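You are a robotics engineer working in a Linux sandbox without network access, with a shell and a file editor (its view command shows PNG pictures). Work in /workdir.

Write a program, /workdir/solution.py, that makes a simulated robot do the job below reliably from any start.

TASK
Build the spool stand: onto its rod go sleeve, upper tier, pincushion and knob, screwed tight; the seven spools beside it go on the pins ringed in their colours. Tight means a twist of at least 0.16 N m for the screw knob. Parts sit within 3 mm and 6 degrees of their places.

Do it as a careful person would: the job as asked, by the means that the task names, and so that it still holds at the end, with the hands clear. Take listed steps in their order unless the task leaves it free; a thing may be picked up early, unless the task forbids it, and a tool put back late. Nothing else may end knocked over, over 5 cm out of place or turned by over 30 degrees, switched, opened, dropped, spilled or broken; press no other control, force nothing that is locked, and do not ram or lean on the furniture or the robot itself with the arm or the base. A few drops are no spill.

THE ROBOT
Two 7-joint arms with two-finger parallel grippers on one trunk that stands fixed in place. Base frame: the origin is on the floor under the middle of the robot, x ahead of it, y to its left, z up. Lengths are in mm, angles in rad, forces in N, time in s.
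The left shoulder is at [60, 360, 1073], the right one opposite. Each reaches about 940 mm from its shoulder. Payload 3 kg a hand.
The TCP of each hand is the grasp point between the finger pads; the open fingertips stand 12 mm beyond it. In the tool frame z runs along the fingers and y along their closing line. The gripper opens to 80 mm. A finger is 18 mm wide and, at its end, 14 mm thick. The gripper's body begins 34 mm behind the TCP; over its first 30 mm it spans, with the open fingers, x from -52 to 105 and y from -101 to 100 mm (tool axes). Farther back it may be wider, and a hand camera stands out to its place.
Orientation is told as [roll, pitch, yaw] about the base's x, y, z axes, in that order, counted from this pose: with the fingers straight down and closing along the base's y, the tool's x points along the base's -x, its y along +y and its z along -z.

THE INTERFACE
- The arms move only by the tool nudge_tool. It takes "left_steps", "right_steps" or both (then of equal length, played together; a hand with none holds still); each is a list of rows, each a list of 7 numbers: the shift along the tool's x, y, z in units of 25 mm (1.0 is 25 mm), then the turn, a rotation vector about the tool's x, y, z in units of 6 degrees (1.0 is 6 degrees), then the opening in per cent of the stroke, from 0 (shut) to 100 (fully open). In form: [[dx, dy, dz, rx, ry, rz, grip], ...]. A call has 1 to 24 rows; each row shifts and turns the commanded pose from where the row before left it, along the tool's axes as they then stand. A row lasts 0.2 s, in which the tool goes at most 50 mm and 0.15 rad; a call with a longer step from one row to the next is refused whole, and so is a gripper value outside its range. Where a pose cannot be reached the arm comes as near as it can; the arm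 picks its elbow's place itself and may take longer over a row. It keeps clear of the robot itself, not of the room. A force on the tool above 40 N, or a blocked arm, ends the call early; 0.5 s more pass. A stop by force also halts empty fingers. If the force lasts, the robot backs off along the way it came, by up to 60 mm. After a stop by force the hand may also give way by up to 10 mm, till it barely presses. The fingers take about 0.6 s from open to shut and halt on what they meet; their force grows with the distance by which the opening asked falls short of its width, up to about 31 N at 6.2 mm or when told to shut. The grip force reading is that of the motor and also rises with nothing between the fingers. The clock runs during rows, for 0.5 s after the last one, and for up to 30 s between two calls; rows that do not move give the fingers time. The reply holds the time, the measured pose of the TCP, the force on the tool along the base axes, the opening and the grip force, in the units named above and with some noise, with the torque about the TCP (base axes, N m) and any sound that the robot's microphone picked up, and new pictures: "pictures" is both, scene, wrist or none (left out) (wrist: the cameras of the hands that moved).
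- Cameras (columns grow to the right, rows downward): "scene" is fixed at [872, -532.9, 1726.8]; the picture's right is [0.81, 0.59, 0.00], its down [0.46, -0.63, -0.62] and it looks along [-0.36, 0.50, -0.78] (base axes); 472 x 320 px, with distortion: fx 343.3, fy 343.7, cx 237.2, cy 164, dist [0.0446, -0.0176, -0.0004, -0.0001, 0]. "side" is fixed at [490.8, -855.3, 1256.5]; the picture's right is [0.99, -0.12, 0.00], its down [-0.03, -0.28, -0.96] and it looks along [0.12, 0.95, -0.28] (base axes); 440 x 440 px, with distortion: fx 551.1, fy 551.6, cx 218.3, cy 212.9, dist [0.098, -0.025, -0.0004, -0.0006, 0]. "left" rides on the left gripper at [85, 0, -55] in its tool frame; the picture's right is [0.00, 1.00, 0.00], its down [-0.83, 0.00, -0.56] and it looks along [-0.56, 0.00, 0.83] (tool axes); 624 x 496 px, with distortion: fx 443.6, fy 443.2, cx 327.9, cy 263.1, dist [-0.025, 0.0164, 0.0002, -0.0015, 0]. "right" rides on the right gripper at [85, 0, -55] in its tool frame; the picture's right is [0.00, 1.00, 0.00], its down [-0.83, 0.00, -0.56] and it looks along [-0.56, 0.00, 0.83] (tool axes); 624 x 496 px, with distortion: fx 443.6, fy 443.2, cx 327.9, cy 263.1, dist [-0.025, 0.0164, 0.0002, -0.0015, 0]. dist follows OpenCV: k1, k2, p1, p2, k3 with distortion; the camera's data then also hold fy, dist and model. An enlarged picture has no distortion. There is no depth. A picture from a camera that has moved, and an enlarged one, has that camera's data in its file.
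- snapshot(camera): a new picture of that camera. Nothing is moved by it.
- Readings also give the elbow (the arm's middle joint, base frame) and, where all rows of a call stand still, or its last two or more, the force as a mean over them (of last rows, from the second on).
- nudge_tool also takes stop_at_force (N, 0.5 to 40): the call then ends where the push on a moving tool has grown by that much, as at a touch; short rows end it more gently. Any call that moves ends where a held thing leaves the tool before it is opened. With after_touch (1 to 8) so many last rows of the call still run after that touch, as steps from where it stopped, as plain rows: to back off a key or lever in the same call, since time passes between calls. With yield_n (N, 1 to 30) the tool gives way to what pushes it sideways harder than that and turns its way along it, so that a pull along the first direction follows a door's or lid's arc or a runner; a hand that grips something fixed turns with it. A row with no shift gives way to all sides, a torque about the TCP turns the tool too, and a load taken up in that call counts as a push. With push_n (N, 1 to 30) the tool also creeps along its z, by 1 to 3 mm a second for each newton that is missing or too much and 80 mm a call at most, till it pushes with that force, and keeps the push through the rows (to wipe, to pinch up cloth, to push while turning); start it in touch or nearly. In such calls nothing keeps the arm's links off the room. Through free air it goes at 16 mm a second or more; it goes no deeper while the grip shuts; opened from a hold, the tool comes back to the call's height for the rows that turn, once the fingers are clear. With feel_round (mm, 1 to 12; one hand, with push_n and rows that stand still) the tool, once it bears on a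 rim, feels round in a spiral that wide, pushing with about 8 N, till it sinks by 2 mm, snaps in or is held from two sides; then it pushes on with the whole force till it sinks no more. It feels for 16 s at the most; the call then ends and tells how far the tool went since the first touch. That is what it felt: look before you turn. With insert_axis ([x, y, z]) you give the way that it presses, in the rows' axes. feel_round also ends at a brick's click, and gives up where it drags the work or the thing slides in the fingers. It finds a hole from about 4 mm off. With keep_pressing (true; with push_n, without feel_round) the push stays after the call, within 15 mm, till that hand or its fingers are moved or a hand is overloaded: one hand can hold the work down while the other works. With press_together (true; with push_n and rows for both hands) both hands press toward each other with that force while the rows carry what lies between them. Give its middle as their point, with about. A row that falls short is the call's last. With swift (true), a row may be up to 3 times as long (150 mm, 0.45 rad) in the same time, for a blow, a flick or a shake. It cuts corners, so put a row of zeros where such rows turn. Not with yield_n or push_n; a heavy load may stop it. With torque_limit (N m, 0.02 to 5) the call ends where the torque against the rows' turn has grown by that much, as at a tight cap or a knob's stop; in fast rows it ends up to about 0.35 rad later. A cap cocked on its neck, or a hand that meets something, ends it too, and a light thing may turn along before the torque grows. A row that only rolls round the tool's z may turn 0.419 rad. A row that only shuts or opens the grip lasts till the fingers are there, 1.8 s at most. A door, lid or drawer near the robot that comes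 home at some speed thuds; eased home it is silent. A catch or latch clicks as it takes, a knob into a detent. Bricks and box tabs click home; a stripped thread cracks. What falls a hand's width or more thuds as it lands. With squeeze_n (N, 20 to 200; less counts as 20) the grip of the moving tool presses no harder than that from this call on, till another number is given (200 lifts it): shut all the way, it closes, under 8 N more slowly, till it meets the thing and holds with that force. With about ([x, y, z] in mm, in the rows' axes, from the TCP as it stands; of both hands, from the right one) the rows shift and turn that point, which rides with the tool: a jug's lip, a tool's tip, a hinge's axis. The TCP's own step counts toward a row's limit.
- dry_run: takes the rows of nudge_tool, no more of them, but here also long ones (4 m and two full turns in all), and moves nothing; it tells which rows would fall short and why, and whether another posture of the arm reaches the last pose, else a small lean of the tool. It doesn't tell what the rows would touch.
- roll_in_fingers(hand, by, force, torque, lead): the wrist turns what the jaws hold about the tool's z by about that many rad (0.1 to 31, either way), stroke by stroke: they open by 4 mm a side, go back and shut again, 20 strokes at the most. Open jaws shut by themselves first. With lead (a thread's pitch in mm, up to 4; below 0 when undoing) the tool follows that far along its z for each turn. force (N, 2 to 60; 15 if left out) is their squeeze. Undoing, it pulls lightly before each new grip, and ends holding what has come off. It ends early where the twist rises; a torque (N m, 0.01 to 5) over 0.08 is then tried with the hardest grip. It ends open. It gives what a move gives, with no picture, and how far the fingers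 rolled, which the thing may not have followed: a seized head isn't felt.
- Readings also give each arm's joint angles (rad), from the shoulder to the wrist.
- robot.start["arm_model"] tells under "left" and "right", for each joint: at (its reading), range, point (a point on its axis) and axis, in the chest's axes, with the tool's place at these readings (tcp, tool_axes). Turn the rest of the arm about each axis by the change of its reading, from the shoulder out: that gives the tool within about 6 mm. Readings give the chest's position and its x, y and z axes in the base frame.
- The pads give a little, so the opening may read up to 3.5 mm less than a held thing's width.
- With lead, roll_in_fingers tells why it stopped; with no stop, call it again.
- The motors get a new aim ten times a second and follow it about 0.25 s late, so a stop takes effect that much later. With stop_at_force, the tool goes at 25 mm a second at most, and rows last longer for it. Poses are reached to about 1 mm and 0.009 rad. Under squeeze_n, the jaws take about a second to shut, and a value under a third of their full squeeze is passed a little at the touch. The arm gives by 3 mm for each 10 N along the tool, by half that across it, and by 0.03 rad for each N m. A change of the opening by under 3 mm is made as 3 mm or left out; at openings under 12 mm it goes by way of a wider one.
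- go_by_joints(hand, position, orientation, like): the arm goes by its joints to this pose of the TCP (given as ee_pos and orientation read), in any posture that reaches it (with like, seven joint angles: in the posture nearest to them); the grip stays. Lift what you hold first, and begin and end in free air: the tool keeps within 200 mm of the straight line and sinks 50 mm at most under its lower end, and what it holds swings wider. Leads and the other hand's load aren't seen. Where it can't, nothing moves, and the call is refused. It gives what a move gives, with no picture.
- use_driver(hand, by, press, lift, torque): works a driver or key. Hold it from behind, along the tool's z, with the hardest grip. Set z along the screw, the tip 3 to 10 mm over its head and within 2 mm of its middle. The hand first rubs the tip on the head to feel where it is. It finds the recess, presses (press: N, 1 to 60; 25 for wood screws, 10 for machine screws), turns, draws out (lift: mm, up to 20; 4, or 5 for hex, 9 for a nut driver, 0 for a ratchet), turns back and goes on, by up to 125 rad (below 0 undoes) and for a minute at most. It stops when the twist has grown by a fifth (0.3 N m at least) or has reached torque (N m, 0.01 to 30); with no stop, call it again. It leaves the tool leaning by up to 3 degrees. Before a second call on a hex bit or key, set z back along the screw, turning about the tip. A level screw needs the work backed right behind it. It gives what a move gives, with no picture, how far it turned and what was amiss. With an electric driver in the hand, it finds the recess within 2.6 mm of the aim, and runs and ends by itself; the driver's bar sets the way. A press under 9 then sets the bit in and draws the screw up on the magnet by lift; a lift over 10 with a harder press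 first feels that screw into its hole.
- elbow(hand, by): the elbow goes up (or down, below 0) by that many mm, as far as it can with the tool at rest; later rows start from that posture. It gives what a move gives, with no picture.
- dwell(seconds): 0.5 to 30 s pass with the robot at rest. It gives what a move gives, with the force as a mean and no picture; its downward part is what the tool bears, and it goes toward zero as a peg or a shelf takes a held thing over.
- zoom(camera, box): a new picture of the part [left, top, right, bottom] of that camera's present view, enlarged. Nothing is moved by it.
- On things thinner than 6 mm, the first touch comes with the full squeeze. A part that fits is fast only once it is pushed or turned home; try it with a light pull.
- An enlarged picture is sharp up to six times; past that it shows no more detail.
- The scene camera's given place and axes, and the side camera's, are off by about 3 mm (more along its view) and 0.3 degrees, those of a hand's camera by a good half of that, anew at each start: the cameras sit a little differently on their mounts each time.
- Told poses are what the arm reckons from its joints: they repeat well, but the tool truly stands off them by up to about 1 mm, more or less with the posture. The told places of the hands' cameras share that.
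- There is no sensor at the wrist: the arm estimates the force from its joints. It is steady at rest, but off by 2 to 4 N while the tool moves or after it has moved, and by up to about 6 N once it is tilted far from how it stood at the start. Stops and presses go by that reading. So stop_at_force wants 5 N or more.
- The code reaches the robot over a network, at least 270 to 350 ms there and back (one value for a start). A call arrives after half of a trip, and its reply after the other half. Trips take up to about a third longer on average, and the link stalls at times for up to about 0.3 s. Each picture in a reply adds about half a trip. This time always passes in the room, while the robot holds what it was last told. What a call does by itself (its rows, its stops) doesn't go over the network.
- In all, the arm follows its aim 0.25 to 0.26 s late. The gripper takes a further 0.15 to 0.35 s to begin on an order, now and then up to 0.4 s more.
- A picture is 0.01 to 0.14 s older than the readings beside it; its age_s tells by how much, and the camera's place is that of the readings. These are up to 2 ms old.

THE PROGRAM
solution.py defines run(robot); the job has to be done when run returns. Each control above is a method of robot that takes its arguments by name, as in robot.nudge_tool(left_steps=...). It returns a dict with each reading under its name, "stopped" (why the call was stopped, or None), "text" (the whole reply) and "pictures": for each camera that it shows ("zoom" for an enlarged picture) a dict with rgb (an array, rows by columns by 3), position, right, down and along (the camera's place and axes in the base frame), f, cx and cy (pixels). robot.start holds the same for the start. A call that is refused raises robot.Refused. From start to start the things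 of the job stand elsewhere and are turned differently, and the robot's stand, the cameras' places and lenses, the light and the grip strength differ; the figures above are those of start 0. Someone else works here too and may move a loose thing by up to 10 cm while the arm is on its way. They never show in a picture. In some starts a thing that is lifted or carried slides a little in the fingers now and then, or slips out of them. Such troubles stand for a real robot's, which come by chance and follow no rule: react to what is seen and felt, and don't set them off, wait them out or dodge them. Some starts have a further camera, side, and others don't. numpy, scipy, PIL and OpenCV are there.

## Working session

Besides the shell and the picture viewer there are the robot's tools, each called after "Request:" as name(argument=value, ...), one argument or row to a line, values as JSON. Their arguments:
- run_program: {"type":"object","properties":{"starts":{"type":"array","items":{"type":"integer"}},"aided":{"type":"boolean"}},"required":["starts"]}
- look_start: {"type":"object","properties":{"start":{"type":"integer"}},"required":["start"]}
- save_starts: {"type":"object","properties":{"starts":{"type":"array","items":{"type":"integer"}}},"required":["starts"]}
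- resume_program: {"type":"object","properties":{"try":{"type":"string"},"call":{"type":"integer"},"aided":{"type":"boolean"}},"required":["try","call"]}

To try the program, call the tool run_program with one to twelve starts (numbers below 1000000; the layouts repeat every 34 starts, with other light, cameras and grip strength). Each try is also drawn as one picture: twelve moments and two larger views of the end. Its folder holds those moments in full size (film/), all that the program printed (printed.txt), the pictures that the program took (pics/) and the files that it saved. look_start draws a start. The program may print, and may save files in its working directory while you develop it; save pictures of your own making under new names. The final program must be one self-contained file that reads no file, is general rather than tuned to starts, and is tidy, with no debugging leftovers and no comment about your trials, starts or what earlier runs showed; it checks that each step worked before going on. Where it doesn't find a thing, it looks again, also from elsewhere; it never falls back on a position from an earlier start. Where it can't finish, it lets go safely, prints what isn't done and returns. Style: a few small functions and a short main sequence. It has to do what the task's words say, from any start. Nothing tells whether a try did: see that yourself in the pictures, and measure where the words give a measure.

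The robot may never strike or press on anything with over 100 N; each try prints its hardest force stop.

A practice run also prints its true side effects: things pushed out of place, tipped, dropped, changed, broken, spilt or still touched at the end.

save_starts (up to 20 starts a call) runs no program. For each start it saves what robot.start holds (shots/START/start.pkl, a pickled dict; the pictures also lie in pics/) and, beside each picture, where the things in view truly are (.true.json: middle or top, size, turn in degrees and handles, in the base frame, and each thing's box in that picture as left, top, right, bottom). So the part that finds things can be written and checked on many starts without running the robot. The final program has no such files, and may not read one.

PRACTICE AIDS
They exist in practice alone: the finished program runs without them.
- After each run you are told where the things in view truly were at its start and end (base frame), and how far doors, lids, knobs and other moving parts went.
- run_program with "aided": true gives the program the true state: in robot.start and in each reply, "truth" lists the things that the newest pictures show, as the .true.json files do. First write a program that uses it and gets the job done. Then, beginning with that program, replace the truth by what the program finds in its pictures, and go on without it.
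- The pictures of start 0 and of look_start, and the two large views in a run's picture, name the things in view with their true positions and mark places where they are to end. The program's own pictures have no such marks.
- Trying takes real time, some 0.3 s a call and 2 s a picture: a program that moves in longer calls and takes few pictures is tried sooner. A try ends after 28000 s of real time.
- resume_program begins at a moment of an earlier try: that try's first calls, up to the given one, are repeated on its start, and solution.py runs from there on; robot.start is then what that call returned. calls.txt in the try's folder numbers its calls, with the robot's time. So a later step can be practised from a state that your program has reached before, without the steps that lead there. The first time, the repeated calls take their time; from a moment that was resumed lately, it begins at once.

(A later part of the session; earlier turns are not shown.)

Request:
run_program(
  starts=[3,7,8,11,13,15,17,18,19,33],
  aided=true,
)

```text
start 3: the program ran to its end; ended at 257 s after 103 calls; force stops 0; side effects: none; picture: runs/021_start3/film.png
truly, at the start (base frame, mm): spool stand base middle [606.0, -73.0, 996.0], turned -11.0 degrees; brass sleeve middle [676.0, -219.0, 937.0], turned -9.0 degrees; upper tier middle [721.0, -364.0, 940.0], turned -164.0 degrees; pincushion middle [604.0, -343.0, 921.0], turned -160.0 degrees; red cotton spool middle [584.0, 136.0, 932.0], turned -64.0 degrees; blue cotton spool middle [677.0, 48.0, 932.0], turned -15.0 degrees; yellow cotton spool middle [565.0, 190.0, 932.0], turned -7.0 degrees; white cotton spool middle [805.0, 127.0, 932.0], turned 85.0 degrees; green cotton spool middle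 [667.0, 209.0, 932.0], turned -33.0 degrees; orange cotton spool middle [600.0, 58.0, 932.0], turned 148.0 degrees; purple cotton spool middle [796.0, 67.0, 932.0], turned -171.0 degrees; screw knob middle [765.0, -78.0, 919.0], turned -104.0 degrees; bobbin winder crank middle [825.0, 280.0, 961.0], turned to 0.0 degrees (shut 0.0, open 360.0); vacuum pump knob middle [920.0, 30.0, 1103.0], slid to -0.0 (shut 0.0, open 42.0); winder bobbin cup middle [895.0, 245.0, 958.0], turned to 0.0 degrees (shut 0.0, open 360.0); vacuum treat jar lid middle [918.0, 30.0, 1035.0], turned to -0.0 degrees (shut 0.0, open 100.0)
truly, at the end (base frame, mm): spool stand base middle [606.0, -73.0, 996.0], turned -11.0 degrees; brass sleeve middle [676.0, -219.0, 937.0], turned -9.0 degrees; upper tier middle [721.0, -364.0, 940.0], turned -164.0 degrees; pincushion middle [603.0, -554.0, 921.0], turned -160.0 degrees; red cotton spool middle [584.0, 136.0, 932.0], turned -64.0 degrees; blue cotton spool middle [677.0, 48.0, 932.0], turned -15.0 degrees; yellow cotton spool middle [565.0, 190.0, 932.0], turned -7.0 degrees; white cotton spool middle [805.0, 127.0, 932.0], turned 85.0 degrees; green cotton spool middle [667.0, 209.0, 932.0], turned -33.0 degrees; orange cotton spool middle [600.0, 58.0, 932.0], turned 148.0 degrees; purple cotton spool middle [796.0, 67.0, 932.0], turned -171.0 degrees; screw knob middle [594.0, -456.0, 919.0], turned -128.0 degrees
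truly, parts that move: bobbin winder crank turns from 0 (shut) to 360 (open) degrees: 0 at the start, 0 to 0 on the way, 0 at the end; vacuum pump knob slides from 0 (shut) to 42 (open) mm: -0 at the start, -0 to -0 on the way, -0 at the end; winder bobbin cup turns from 0 (shut) to 360 (open) degrees: 0 at the start, 0 to 0 on the way, 0 at the end; vacuum treat jar lid turns from 0 (shut) to 100 (open) degrees: -0 at the start, -0 to -0 on the way, -0 at the end; tester contact slides from 0 (shut) to 22 (open) mm: -0 at the start, -0 to -0 on the way, -0 at the end; vacuum release button slides from 0 (shut) to 3 (open) mm: -0 at the start, -0 to -0 on the way, -0 at the end
END drop knob -22 tilt 0 off [-9. -1.  9.] [910.0, 929.0]
END drop pincushion -35 tilt 0 off [-20.   1.  11.] [910.0, 932.0]
END calls 103 time 256.8 cpu 26

start 7: the program ran to its end; ended at 232 s after 98 calls; force stops 0; side effects: none; picture: runs/021_start7/film.png
truly, at the start (base frame, mm): spool stand base middle [663.0, 26.0, 996.0], turned -160.0 degrees; brass sleeve middle [768.0, -256.0, 937.0], turned -161.0 degrees; upper tier middle [715.0, -135.0, 940.0], turned -90.0 degrees; pincushion middle [598.0, -142.0, 921.0], turned 179.0 degrees; red cotton spool middle [566.0, 148.0, 932.0], turned 173.0 degrees; blue cotton spool middle [672.0, 152.0, 932.0], turned -92.0 degrees; yellow cotton spool middle [606.0, 343.0, 932.0], turned -85.0 degrees; white cotton spool middle [743.0, 183.0, 932.0], turned 153.0 degrees; green cotton spool middle [576.0, 395.0, 932.0], turned 89.0 degrees; orange cotton spool middle [591.0, 235.0, 932.0], turned -15.0 degrees; purple cotton spool middle [678.0, 230.0, 932.0], turned 7.0 degrees; screw knob middle [645.0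, -251.0, 919.0], turned -160.0 degrees; bobbin winder crank middle [825.0, 380.0, 961.0], turned to 0.0 degrees (shut 0.0, open 360.0); tester contact middle [860.0, -166.0, 943.0], slid to -0.0 (shut 0.0, open 22.0); cell tester middle [880.0, -130.0, 926.0], turned -90.0 degrees; thread reel middle [870.0, -280.0, 936.0], turned -90.0 degrees
truly, at the end (base frame, mm): spool stand base middle [663.0, 26.0, 996.0], turned -160.0 degrees; brass sleeve middle [768.0, -256.0, 937.0], turned -161.0 degrees; upper tier middle [715.0, -135.0, 940.0], turned -90.0 degrees; pincushion middle [596.0, -242.0, 921.0], turned 179.0 degrees; red cotton spool middle [566.0, 148.0, 932.0], turned 173.0 degrees; blue cotton spool middle [672.0, 152.0, 932.0], turned -92.0 degrees; yellow cotton spool middle [606.0, 343.0, 932.0], turned -85.0 degrees; white cotton spool middle [743.0, 183.0, 932.0], turned 153.0 degrees; green cotton spool middle [576.0, 395.0, 932.0], turned 89.0 degrees; orange cotton spool middle [591.0, 235.0, 932.0], turned -15.0 degrees; purple cotton spool middle [678.0, 230.0, 932.0], turned 7.0 degrees; screw knob middle [585.0, -343.0, 919.0], turned -156.0 degrees
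truly, parts that move: bobbin winder crank turns from 0 (shut) to 360 (open) degrees: 0 at the start, 0 to 0 on the way, 0 at the end; tester contact slides from 0 (shut) to 22 (open) mm: -0 at the start, -0 to -0 on the way, -0 at the end; vacuum pump knob slides from 0 (shut) to 42 (open) mm: -0 at the start, -0 to -0 on the way, -0 at the end; vacuum treat jar lid turns from 0 (shut) to 100 (open) degrees: -0 at the start, -0 to -0 on the way, -0 at the end; winder bobbin cup turns from 0 (shut) to 360 (open) degrees: 0 at the start, 0 to 0 on the way, 0 at the end; vacuum release button slides from 0 (shut) to 3 (open) mm: -0 at the start, -0 to -0 on the way, -0 at the end
END drop knob -43 tilt 0 off [-30.  -2.   9.] [910.0, 929.0]
END drop pincushion -36 tilt 0 off [-19.  -1.  11.] [910.0, 932.0]
END calls 98 time 232.0 cpu 26

start 8: the program ran to its end; ended at 242 s after 101 calls; force stops 0; side effects: none; picture: runs/021_start8/film.png
truly, at the start (base frame, mm): spool stand base middle [643.0, -47.0, 996.0], turned -88.0 degrees; brass sleeve middle [723.0, -341.0, 937.0], turned 121.0 degrees; upper tier middle [745.0, -223.0, 940.0], turned -102.0 degrees; pincushion middle [590.0, -167.0, 921.0], turned -97.0 degrees; red cotton spool middle [605.0, 105.0, 932.0], turned -82.0 degrees; blue cotton spool middle [665.0, 58.0, 932.0], turned 177.0 degrees; yellow cotton spool middle [651.0, 185.0, 932.0], turned 158.0 degrees; white cotton spool middle [800.0, 143.0, 932.0], turned -7.0 degrees; green cotton spool middle [717.0, 250.0, 932.0], turned -8.0 degrees; orange cotton spool middle [595.0, 55.0, 932.0], turned 180.0 degrees; purple cotton spool middle [717.0, 76.0, 932.0], turned 175.0 degrees; screw knob middle [631.0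, -313.0, 919.0], turned 84.0 degrees; bobbin winder crank middle [825.0, 280.0, 961.0], turned to 0.0 degrees (shut 0.0, open 360.0); winder bobbin cup middle [895.0, 245.0, 958.0], turned to 0.0 degrees (shut 0.0, open 360.0); vacuum pump knob middle [920.0, 30.0, 1103.0], slid to -0.0 (shut 0.0, open 42.0); vacuum treat jar lid middle [918.0, 30.0, 1035.0], turned to -0.0 degrees (shut 0.0, open 100.0)
truly, at the end (base frame, mm): spool stand base middle [643.0, -47.0, 996.0], turned -88.0 degrees; brass sleeve middle [723.0, -341.0, 937.0], turned 121.0 degrees; upper tier middle [745.0, -223.0, 940.0], turned -102.0 degrees; pincushion middle [617.0, -349.0, 921.0], turned -107.0 degrees; red cotton spool middle [605.0, 105.0, 932.0], turned -82.0 degrees; blue cotton spool middle [665.0, 58.0, 932.0], turned 177.0 degrees; yellow cotton spool middle [651.0, 185.0, 932.0], turned 158.0 degrees; white cotton spool middle [800.0, 143.0, 932.0], turned -7.0 degrees; green cotton spool middle [717.0, 250.0, 932.0], turned -8.0 degrees; orange cotton spool middle [595.0, 55.0, 932.0], turned 180.0 degrees; purple cotton spool middle [717.0, 76.0, 932.0], turned 175.0 degrees; screw knob middle [578.0, -250.0, 919.0], turned 86.0 degrees
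truly, parts that move: bobbin winder crank turns from 0 (shut) to 360 (open) degrees: 0 at the start, 0 to 0 on the way, 0 at the end; winder bobbin cup turns from 0 (shut) to 360 (open) degrees: 0 at the start, 0 to 0 on the way, 0 at the end; vacuum pump knob slides from 0 (shut) to 42 (open) mm: -0 at the start, -0 to -0 on the way, -0 at the end; vacuum treat jar lid turns from 0 (shut) to 100 (open) degrees: -0 at the start, -0 to -0 on the way, -0 at the end; tester contact slides from 0 (shut) to 22 (open) mm: -0 at the start, -0 to -0 on the way, -0 at the end; vacuum release button slides from 0 (shut) to 3 (open) mm: -0 at the start, -0 to -0 on the way, -0 at the end
END drop knob -29 tilt 0 off [-9. -0.  9.] [910.0, 929.0]
END drop pincushion -18 tilt 0 off [-10.   1.  11.] [910.0, 932.0]
END calls 101 time 241.7 cpu 26

start 11: the program ran to its end; ended at 236 s after 98 calls; force stops 0; side effects: none; picture: runs/021_start11/film.png
truly, at the start (base frame, mm): spool stand base middle [672.0, -46.0, 996.0], turned 114.0 degrees; brass sleeve middle [828.0, -27.0, 937.0], turned -75.0 degrees; upper tier middle [777.0, -231.0, 940.0], turned -12.0 degrees; pincushion middle [669.0, -346.0, 921.0], turned -23.0 degrees; red cotton spool middle [685.0, 249.0, 932.0], turned -36.0 degrees; blue cotton spool middle [764.0, 145.0, 932.0], turned 177.0 degrees; yellow cotton spool middle [615.0, 215.0, 932.0], turned 96.0 degrees; white cotton spool middle [851.0, 165.0, 932.0], turned -53.0 degrees; green cotton spool middle [790.0, 329.0, 932.0], turned -54.0 degrees; orange cotton spool middle [653.0, 133.0, 932.0], turned 180.0 degrees; purple cotton spool middle [773.0, 214.0, 932.0], turned 155.0 degrees; screw knob middle [622.0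, -183.0, 919.0], turned -174.0 degrees; tester contact middle [910.0, -216.0, 943.0], slid to -0.0 (shut 0.0, open 22.0); thread reel middle [920.0, -330.0, 936.0], turned -90.0 degrees
truly, at the end (base frame, mm): spool stand base middle [672.0, -46.0, 996.0], turned 114.0 degrees; brass sleeve middle [828.0, -27.0, 937.0], turned -75.0 degrees; upper tier middle [777.0, -231.0, 940.0], turned -12.0 degrees; pincushion middle [643.0, -455.0, 921.0], turned -23.0 degrees; red cotton spool middle [685.0, 249.0, 932.0], turned -36.0 degrees; blue cotton spool middle [764.0, 145.0, 932.0], turned 177.0 degrees; yellow cotton spool middle [615.0, 215.0, 932.0], turned 96.0 degrees; white cotton spool middle [851.0, 165.0, 932.0], turned -53.0 degrees; green cotton spool middle [790.0, 329.0, 932.0], turned -54.0 degrees; orange cotton spool middle [653.0, 133.0, 932.0], turned 180.0 degrees; purple cotton spool middle [773.0, 214.0, 932.0], turned 155.0 degrees; screw knob middle [622.0, -256.0, 919.0], turned 173.0 degrees
truly, parts that move: tester contact slides from 0 (shut) to 22 (open) mm: -0 at the start, -0 to -0 on the way, -0 at the end; bobbin winder crank turns from 0 (shut) to 360 (open) degrees: 0 at the start, 0 to 0 on the way, 0 at the end; vacuum pump knob slides from 0 (shut) to 42 (open) mm: -0 at the start, -0 to -0 on the way, -0 at the end; vacuum treat jar lid turns from 0 (shut) to 100 (open) degrees: -0 at the start, -0 to -0 on the way, -0 at the end; vacuum release button slides from 0 (shut) to 3 (open) mm: -0 at the start, -0 to -0 on the way, -0 at the end; bulb cupboard door turns from 0 (shut) to 92 (open) degrees: 0 at the start, 0 to 0 on the way, 0 at the end
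END drop knob -16 tilt 0 off [-20.  -1.   9.] [910.0, 929.0]
END drop pincushion -40 tilt 0 off [-19.   0.  11.] [910.0, 932.0]
END calls 98 time 235.5 cpu 26

start 13: the program ran to its end; ended at 235 s after 98 calls; force stops 0; side effects: none; picture: runs/021_start13/film.png
truly, at the start (base frame, mm): spool stand base middle [712.0, -193.0, 996.0], turned 83.0 degrees; brass sleeve middle [653.0, -345.0, 937.0], turned -83.0 degrees; upper tier middle [703.0, -458.0, 940.0], turned 42.0 degrees; pincushion middle [572.0, -193.0, 921.0], turned 111.0 degrees; red cotton spool middle [569.0, 14.0, 932.0], turned 154.0 degrees; blue cotton spool middle [727.0, -83.0, 932.0], turned -179.0 degrees; yellow cotton spool middle [577.0, 153.0, 932.0], turned -144.0 degrees; white cotton spool middle [767.0, 38.0, 932.0], turned 81.0 degrees; green cotton spool middle [686.0, 154.0, 932.0], turned -64.0 degrees; orange cotton spool middle [668.0, -44.0, 932.0], turned -165.0 degrees; purple cotton spool middle [695.0, 24.0, 932.0], turned -83.0 degrees; screw knob middle [574.0, -264.0, 919.0], turned 40.0 degrees; bobbin winder crank middle [825.0, 180.0, 961.0], turned to 0.0 degrees (shut 0.0, open 360.0); winder bobbin cup middle [895.0, 145.0, 958.0], turned to 0.0 degrees (shut 0.0, open 360.0); vacuum pump knob middle [920.0, -70.0, 1103.0], slid to -0.0 (shut 0.0, open 42.0)
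truly, at the end (base frame, mm): spool stand base middle [712.0, -193.0, 996.0], turned 83.0 degrees; brass sleeve middle [653.0, -345.0, 937.0], turned -83.0 degrees; upper tier middle [703.0, -458.0, 940.0], turned 42.0 degrees; pincushion middle [589.0, -284.0, 921.0], turned 110.0 degrees; red cotton spool middle [569.0, 14.0, 932.0], turned 154.0 degrees; blue cotton spool middle [727.0, -83.0, 932.0], turned -179.0 degrees; yellow cotton spool middle [577.0, 153.0, 932.0], turned -144.0 degrees; white cotton spool middle [767.0, 38.0, 932.0], turned 81.0 degrees; green cotton spool middle [686.0, 154.0, 932.0], turned -64.0 degrees; orange cotton spool middle [668.0, -44.0, 932.0], turned -165.0 degrees; purple cotton spool middle [695.0, 24.0, 932.0], turned -83.0 degrees; screw knob middle [548.0, -343.0, 919.0], turned 44.0 degrees
truly, parts that move: bobbin winder crank turns from 0 (shut) to 360 (open) degrees: 0 at the start, 0 to 0 on the way, 0 at the end; winder bobbin cup turns from 0 (shut) to 360 (open) degrees: 0 at the start, 0 to 0 on the way, 0 at the end; vacuum pump knob slides from 0 (shut) to 42 (open) mm: -0 at the start, -0 to -0 on the way, -0 at the end; vacuum treat jar lid turns from 0 (shut) to 100 (open) degrees: -0 at the start, -0 to -0 on the way, -0 at the end; vacuum release button slides from 0 (shut) to 3 (open) mm: -0 at the start, -0 to -0 on the way, -0 at the end; tester contact slides from 0 (shut) to 22 (open) mm: -0 at the start, -0 to -0 on the way, -0 at the end; thread drawer slides from 0 (shut) to 361 (open) mm: 0 at the start, 0 to 0 on the way, 0 at the end
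END drop knob -41 tilt 0 off [-32.   2.   9.] [910.0, 929.0]
END drop pincushion -17 tilt 0 off [-11.   1.  11.] [910.0, 932.0]
END calls 98 time 234.9 cpu 26

start 15: the program ran to its end; ended at 241 s after 101 calls; force stops 0; side effects: none; picture: runs/021_start15/film.png
truly, at the start (base frame, mm): spool stand base middle [638.0, -146.0, 996.0], turned 91.0 degrees; brass sleeve middle [627.0, -267.0, 937.0], turned -92.0 degrees; upper tier middle [731.0, -294.0, 940.0], turned 92.0 degrees; pincushion middle [787.0, -88.0, 921.0], turned 71.0 degrees; red cotton spool middle [609.0, 72.0, 932.0], turned -135.0 degrees; blue cotton spool middle [713.0, -27.0, 932.0], turned -164.0 degrees; yellow cotton spool middle [584.0, 181.0, 932.0], turned -81.0 degrees; white cotton spool middle [785.0, 26.0, 932.0], turned -117.0 degrees; green cotton spool middle [790.0, 94.0, 932.0], turned 114.0 degrees; orange cotton spool middle [645.0, -19.0, 932.0], turned 135.0 degrees; purple cotton spool middle [738.0, 84.0, 932.0], turned 95.0 degrees; screw knob middle [691.0, -439.0, 919.0], turned 152.0 degrees; bobbin winder crank middle [825.0, 230.0, 961.0], turned to 0.0 degrees (shut 0.0, open 360.0); winder bobbin cup middle [895.0, 195.0, 958.0], turned to 0.0 degrees (shut 0.0, open 360.0); tester contact middle [860.0, -316.0, 943.0], slid to -0.0 (shut 0.0, open 22.0); vacuum pump knob middle [920.0, -20.0, 1103.0], slid to -0.0 (shut 0.0, open 42.0)
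truly, at the end (base frame, mm): spool stand base middle [691.0, -160.0, 996.0], turned 86.0 degrees; brass sleeve middle [627.0, -267.0, 937.0], turned -92.0 degrees; upper tier middle [731.0, -294.0, 940.0], turned 92.0 degrees; pincushion middle [605.0, -528.0, 921.0], turned 48.0 degrees; red cotton spool middle [609.0, 72.0, 932.0], turned -135.0 degrees; blue cotton spool middle [713.0, -27.0, 932.0], turned -164.0 degrees; yellow cotton spool middle [584.0, 181.0, 932.0], turned -81.0 degrees; white cotton spool middle [785.0, 26.0, 932.0], turned -117.0 degrees; green cotton spool middle [790.0, 94.0, 932.0], turned 114.0 degrees; orange cotton spool middle [645.0, -19.0, 932.0], turned 135.0 degrees; purple cotton spool middle [738.0, 84.0, 932.0], turned 95.0 degrees; screw knob middle [583.0, -426.0, 919.0], turned 125.0 degrees
truly, parts that move: bobbin winder crank turns from 0 (shut) to 360 (open) degrees: 0 at the start, 0 to 0 on the way, 0 at the end; winder bobbin cup turns from 0 (shut) to 360 (open) degrees: 0 at the start, 0 to 0 on the way, 0 at the end; tester contact slides from 0 (shut) to 22 (open) mm: -0 at the start, -0 to -0 on the way, -0 at the end; vacuum pump knob slides from 0 (shut) to 42 (open) mm: -0 at the start, -0 to -0 on the way, -0 at the end; vacuum release button slides from 0 (shut) to 3 (open) mm: -0 at the start, -0 to -0 on the way, -0 at the end; vacuum treat jar lid turns from 0 (shut) to 100 (open) degrees: -0 at the start, -0 to -0 on the way, -0 at the end
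END drop knob -29 tilt 0 off [-14.   2.   9.] [910.0, 929.0]
END drop pincushion -23 tilt 0 off [-12.  -0.  11.] [910.0, 932.0]
END calls 101 time 240.8 cpu 25

start 17: the program ran to its end; ended at 220 s after 94 calls; force stops 0; side effects: none; picture: runs/021_start17/film.png
truly, at the start (base frame, mm): spool stand base middle [667.0, -54.0, 996.0], turned -83.0 degrees; brass sleeve middle [791.0, -367.0, 937.0], turned -62.0 degrees; upper tier middle [734.0, -210.0, 940.0], turned -87.0 degrees; pincushion middle [673.0, -430.0, 921.0], turned 75.0 degrees; red cotton spool middle [601.0, 116.0, 932.0], turned 148.0 degrees; blue cotton spool middle [783.0, 17.0, 932.0], turned 142.0 degrees; yellow cotton spool middle [553.0, 240.0, 932.0], turned -140.0 degrees; white cotton spool middle [781.0, 137.0, 932.0], turned -175.0 degrees; green cotton spool middle [724.0, 252.0, 932.0], turned 162.0 degrees; orange cotton spool middle [551.0, 27.0, 932.0], turned -62.0 degrees; purple cotton spool middle [673.0, 148.0, 932.0], turned -178.0 degrees; screw knob middle [595.0, -200.0, 919.0], turned 113.0 degrees; bobbin winder crank middle [825.0, 280.0, 961.0], turned to 0.0 degrees (shut 0.0, open 360.0); vacuum pump knob middle [920.0, 30.0, 1103.0], slid to -0.0 (shut 0.0, open 42.0); vacuum treat jar lid middle [918.0, 30.0, 1035.0], turned to -0.0 degrees (shut 0.0, open 100.0)
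truly, at the end (base frame, mm): spool stand base middle [667.0, -54.0, 996.0], turned -83.0 degrees; brass sleeve middle [791.0, -367.0, 937.0], turned -62.0 degrees; upper tier middle [734.0, -210.0, 940.0], turned -87.0 degrees; pincushion middle [673.0, -430.0, 921.0], turned 77.0 degrees; red cotton spool middle [601.0, 116.0, 932.0], turned 148.0 degrees; blue cotton spool middle [783.0, 17.0, 932.0], turned 142.0 degrees; yellow cotton spool middle [553.0, 240.0, 932.0], turned -140.0 degrees; white cotton spool middle [781.0, 137.0, 932.0], turned -175.0 degrees; green cotton spool middle [724.0, 252.0, 932.0], turned 162.0 degrees; orange cotton spool middle [551.0, 27.0, 932.0], turned -62.0 degrees; purple cotton spool middle [673.0, 148.0, 932.0], turned -178.0 degrees; screw knob middle [587.0, -307.0, 919.0], turned 119.0 degrees
truly, parts that move: bobbin winder crank turns from 0 (shut) to 360 (open) degrees: 0 at the start, 0 to 0 on the way, 0 at the end; vacuum pump knob slides from 0 (shut) to 42 (open) mm: -0 at the start, -0 to -0 on the way, -0 at the end; vacuum treat jar lid turns from 0 (shut) to 100 (open) degrees: -0 at the start, -0 to -0 on the way, -0 at the end; winder bobbin cup turns from 0 (shut) to 360 (open) degrees: 0 at the start, 0 to 0 on the way, 0 at the end; vacuum release button slides from 0 (shut) to 3 (open) mm: -0 at the start, -0 to -0 on the way, -0 at the end; tester contact slides from 0 (shut) to 22 (open) mm: -0 at the start, -0 to -0 on the way, -0 at the end
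END drop knob -23 tilt 0 off [-7. -0.  9.] [910.0, 929.0]
Setback stopped in row 7 (right hand): the held thing left the tool; the commanded pose is now the measured on
END calls 94 time 219.9 cpu 26

start 18: the program ran to its end; ended at 239 s after 98 calls; force stops 0; side effects: none; picture: runs/021_start18/film.png
truly, at the start (base frame, mm): spool stand base middle [745.0, -84.0, 996.0], turned -178.0 degrees; brass sleeve middle [665.0, -336.0, 937.0], turned -133.0 degrees; upper tier middle [782.0, -284.0, 940.0], turned 29.0 degrees; pincushion middle [654.0, -263.0, 921.0], turned 151.0 degrees; red cotton spool middle [689.0, 161.0, 932.0], turned -44.0 degrees; blue cotton spool middle [833.0, 31.0, 932.0], turned 174.0 degrees; yellow cotton spool middle [604.0, 196.0, 932.0], turned -10.0 degrees; white cotton spool middle [800.0, 164.0, 932.0], turned 58.0 degrees; green cotton spool middle [711.0, 304.0, 932.0], turned 18.0 degrees; orange cotton spool middle [663.0, 36.0, 932.0], turned -147.0 degrees; purple cotton spool middle [717.0, 104.0, 932.0], turned 0.0 degrees; screw knob middle [647.0, -188.0, 919.0], turned 78.0 degrees; bobbin winder crank middle [875.0, 280.0, 961.0], turned to 0.0 degrees (shut 0.0, open 360.0); winder bobbin cup middle [945.0, 245.0, 958.0], turned to 0.0 degrees (shut 0.0, open 360.0)
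truly, at the end (base frame, mm): spool stand base middle [745.0, -84.0, 996.0], turned -178.0 degrees; brass sleeve middle [665.0, -336.0, 937.0], turned -133.0 degrees; upper tier middle [782.0, -284.0, 940.0], turned 29.0 degrees; pincushion middle [630.0, -182.0, 921.0], turned -179.0 degrees; red cotton spool middle [689.0, 161.0, 932.0], turned -44.0 degrees; blue cotton spool middle [833.0, 31.0, 932.0], turned 174.0 degrees; yellow cotton spool middle [604.0, 196.0, 932.0], turned -10.0 degrees; white cotton spool middle [800.0, 164.0, 932.0], turned 58.0 degrees; green cotton spool middle [711.0, 304.0, 932.0], turned 18.0 degrees; orange cotton spool middle [663.0, 36.0, 932.0], turned -147.0 degrees; purple cotton spool middle [717.0, 104.0, 932.0], turned 0.0 degrees; screw knob middle [595.0, -120.0, 919.0], turned 80.0 degrees
truly, parts that move: bobbin winder crank turns from 0 (shut) to 360 (open) degrees: 0 at the start, 0 to 0 on the way, 0 at the end; winder bobbin cup turns from 0 (shut) to 360 (open) degrees: 0 at the start, 0 to 0 on the way, 0 at the end; vacuum pump knob slides from 0 (shut) to 42 (open) mm: -0 at the start, -0 to -0 on the way, -0 at the end; vacuum treat jar lid turns from 0 (shut) to 100 (open) degrees: -0 at the start, -0 to -0 on the way, -0 at the end; vacuum release button slides from 0 (shut) to 3 (open) mm: -0 at the start, -0 to -0 on the way, -0 at the end; tester contact slides from 0 (shut) to 22 (open) mm: -0 at the start, -0 to -0 on the way, -0 at the end
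END drop knob -44 tilt 0 off [-28.   3.   9.] [910.0, 929.0]
END drop pincushion -23 tilt 0 off [-13.   1.  11.] [910.0, 932.0]
END calls 98 time 239.0 cpu 25

start 19: the program ran to its end; ended at 256 s after 101 calls; force stops 0; side effects: none; picture: runs/021_start19/film.png
truly, at the start (base frame, mm): spool stand base middle [733.0, 23.0, 996.0], turned -89.0 degrees; brass sleeve middle [861.0, -30.0, 937.0], turned -39.0 degrees; upper tier middle [741.0, -128.0, 940.0], turned -98.0 degrees; pincushion middle [647.0, -260.0, 921.0], turned 9.0 degrees; red cotton spool middle [658.0, 237.0, 932.0], turned 174.0 degrees; blue cotton spool middle [716.0, 155.0, 932.0], turned 119.0 degrees; yellow cotton spool middle [602.0, 211.0, 932.0], turned -74.0 degrees; white cotton spool middle [808.0, 157.0, 932.0], turned 132.0 degrees; green cotton spool middle [832.0, 240.0, 932.0], turned 64.0 degrees; orange cotton spool middle [612.0, 148.0, 932.0], turned 124.0 degrees; purple cotton spool middle [722.0, 250.0, 932.0], turned -166.0 degrees; screw knob middle [641.0, -102.0, 919.0], turned -170.0 degrees; tester contact middle [910.0, -166.0, 943.0], slid to -0.0 (shut 0.0, open 22.0)
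truly, at the end (base frame, mm): spool stand base middle [733.0, 23.0, 996.0], turned -89.0 degrees; brass sleeve middle [861.0, -30.0, 937.0], turned -39.0 degrees; upper tier middle [741.0, -128.0, 940.0], turned -98.0 degrees; pincushion middle [619.0, -176.0, 921.0], turned 9.0 degrees; red cotton spool middle [658.0, 237.0, 932.0], turned 174.0 degrees; blue cotton spool middle [716.0, 155.0, 932.0], turned 119.0 degrees; yellow cotton spool middle [602.0, 211.0, 932.0], turned -74.0 degrees; white cotton spool middle [808.0, 157.0, 932.0], turned 132.0 degrees; green cotton spool middle [832.0, 240.0, 932.0], turned 64.0 degrees; orange cotton spool middle [612.0, 148.0, 932.0], turned 124.0 degrees; purple cotton spool middle [722.0, 250.0, 932.0], turned -166.0 degrees; screw knob middle [635.0, 403.0, 919.0], turned -171.0 degrees
truly, parts that move: tester contact slides from 0 (shut) to 22 (open) mm: -0 at the start, -0 to -0 on the way, -0 at the end; bobbin winder crank turns from 0 (shut) to 360 (open) degrees: 0 at the start, 0 to 0 on the way, 0 at the end; vacuum pump knob slides from 0 (shut) to 42 (open) mm: -0 at the start, -0 to -0 on the way, -0 at the end; vacuum treat jar lid turns from 0 (shut) to 100 (open) degrees: -0 at the start, -0 to -0 on the way, -0 at the end; vacuum release button slides from 0 (shut) to 3 (open) mm: -0 at the start, -0 to -0 on the way, -0 at the end; stud press lever turns from 0 (shut) to 42 (open) degrees: -0 at the start, -0 to -0 on the way, -0 at the end; thread drawer slides from 0 (shut) to 361 (open) mm: 0 at the start, 0 to 0 on the way, 0 at the end
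END drop knob -15 tilt 0 off [-20.  -2.   9.] [910.0, 929.0]
END drop pincushion -30 tilt 0 off [-16.  -1.  11.] [910.0, 932.0]
END calls 101 time 255.6 cpu 25

start 33: the program ran to its end; ended at 240 s after 101 calls; force stops 0; side effects: none; picture: runs/021_start33/film.png
truly, at the start (base frame, mm): spool stand base middle [729.0, -5.0, 996.0], turned -90.0 degrees; brass sleeve middle [587.0, 67.0, 937.0], turned 55.0 degrees; upper tier middle [707.0, -229.0, 940.0], turned -119.0 degrees; pincushion middle [585.0, -86.0, 921.0], turned 92.0 degrees; red cotton spool middle [678.0, 226.0, 932.0], turned -89.0 degrees; blue cotton spool middle [735.0, 97.0, 932.0], turned 83.0 degrees; yellow cotton spool middle [582.0, 194.0, 932.0], turned 20.0 degrees; white cotton spool middle [697.0, 159.0, 932.0], turned 74.0 degrees; green cotton spool middle [606.0, 327.0, 932.0], turned 36.0 degrees; orange cotton spool middle [588.0, 121.0, 932.0], turned -85.0 degrees; purple cotton spool middle [645.0, 136.0, 932.0], turned -94.0 degrees; screw knob middle [570.0, -254.0, 919.0], turned 92.0 degrees; tester contact middle [860.0, -216.0, 943.0], slid to -0.0 (shut 0.0, open 22.0); bobbin winder crank middle [825.0, 330.0, 961.0], turned to 0.0 degrees (shut 0.0, open 360.0); cell tester middle [880.0, -180.0, 926.0], turned -90.0 degrees; thread reel middle [870.0, -330.0, 936.0], turned -90.0 degrees
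truly, at the end (base frame, mm): spool stand base middle [729.0, -5.0, 996.0], turned -90.0 degrees; brass sleeve middle [587.0, 67.0, 937.0], turned 55.0 degrees; upper tier middle [707.0, -229.0, 940.0], turned -119.0 degrees; pincushion middle [599.0, -340.0, 921.0], turned 91.0 degrees; red cotton spool middle [678.0, 226.0, 932.0], turned -89.0 degrees; blue cotton spool middle [735.0, 97.0, 932.0], turned 83.0 degrees; yellow cotton spool middle [582.0, 194.0, 932.0], turned 20.0 degrees; white cotton spool middle [697.0, 159.0, 932.0], turned 74.0 degrees; green cotton spool middle [606.0, 327.0, 932.0], turned 36.0 degrees; orange cotton spool middle [588.0, 121.0, 932.0], turned -85.0 degrees; purple cotton spool middle [645.0, 136.0, 932.0], turned -94.0 degrees; screw knob middle [582.0, -182.0, 919.0], turned 96.0 degrees
truly, parts that move: tester contact slides from 0 (shut) to 22 (open) mm: -0 at the start, -0 to -0 on the way, -0 at the end; bobbin winder crank turns from 0 (shut) to 360 (open) degrees: 0 at the start, 0 to 0 on the way, 0 at the end; vacuum treat jar lid turns from 0 (shut) to 100 (open) degrees: -0 at the start, -0 to -0 on the way, -0 at the end; winder bobbin cup turns from 0 (shut) to 360 (open) degrees: 0 at the start, 0 to 0 on the way, 0 at the end; vacuum pump knob slides from 0 (shut) to 42 (open) mm: -0 at the start, -0 to -0 on the way, -0 at the end; vacuum release button slides from 0 (shut) to 3 (open) mm: -0 at the start, -0 to -0 on the way, -0 at the end; thread drawer slides from 0 (shut) to 361 (open) mm: 0 at the start, 0 to 0 on the way, 0 at the end
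END drop knob -39 tilt 0 off [-16.  -1.   9.] [910.0, 929.0]
END drop pincushion -40 tilt 0 off [-19.   1.  11.] [910.0, 932.0]
END calls 101 time 240.3 cpu 27
```

```bash
cd /workdir && ./mk.sh && grep -n "part\.kind\|load\.kind" src/h_order.py src/i_work.py src/g_plan.py | cut -c1-190
```

```text
src/h_order.py:8:    turn = bearing(-foot) - bearing(part.axes[:, 0]) if part.kind is TIER else None
src/h_order.py:9:    length = PIN_LENGTH if part.kind is SPOOL else BASE.height - part.seat[2]
src/h_order.py:16:        return sorted((part for part in parts.values() if part.kind is SPOOL and part.host is parts[host]),
src/h_order.py:60:        if part.host and room_among(part.place[None], tall)[0] < part.kind.radius + MARGIN / 2:
src/h_order.py:65:        return [stances(arm, part.kind, site, posts, own, self.least_ease) for arm in self.arms]
src/h_order.py:94:        if site.host or room_among(site.foot[None], posts)[0] > part.kind.radius + MARGIN:
src/h_order.py:100:        room = np.minimum(self.spots[:, 2], room_among(self.spots, self.posts())) - part.kind.radius
src/h_order.py:136:                return hand_room(poses, part.kind, posts_of([other]), True).min() < MARGIN
src/h_order.py:216:        if move.part.kind is BASE:
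src/i_work.py:11:    return abs(arm.read("opening") - part.kind.width) < 3
src/i_work.py:44:    if lower_load(arm, foot[2]) > (8 if arm.load.kind is BASE else 4):
src/i_work.py:54:    poses = poses[hand_room(poses, part.kind, planner.posts(part), True) > MARGIN]
src/i_work.py:125:        return route(arm, arm.read("joint angles"), arm.aim, goal, self.part.kind, posts, bool(arm.load))
src/i_work.py:167:        freedoms = shifts([np.cross(side, UP), UP]) + swing + shifts([side]) + turns([UP] * bool(part.kind.pins))
src/i_work.py:168:        near, far = (align([picture], edges_of(part.kind.shape, []), part.place, part.axes, freedoms, reach)
src/i_work.py:187:        part.put(middle - axes[:, 2] * part.kind.height / 2, axes)
src/i_work.py:194:        arm.opening = part.kind.width + PLAY
src/i_work.py:203:        lift = [self.move.target.over(pose)] if part.kind is BASE else [moved(pose, 4), aside, source.over(pose)]
src/i_work.py:219:        length, allowed = self.move.target.rise - MARGIN - 2, 9.5 if part.kind is KNOB else 2.5
src/i_work.py:220:        if part.kind is KNOB and np.linalg.norm((pose_for(arm, foot) - [*foot, 0, 0])[[0, 1, 4]]) > 2.5:
src/i_work.py:246:        if self.part.kind is KNOB:
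src/i_work.py:252:        if self.part.kind is not BASE:
src/i_work.py:259:        let_go(arm, part.kind)
src/i_work.py:308:        let_go(arm, part.kind)
src/g_plan.py:167:        cost += (wrap(3 * (turn - target.turn)) / 60) ** 2 if part.kind is TIER else (turn - target.turn) ** 2
src/g_plan.py:177:    arm, kind, over_part = move.arm, move.part.kind, move.source.over(move.take)
```

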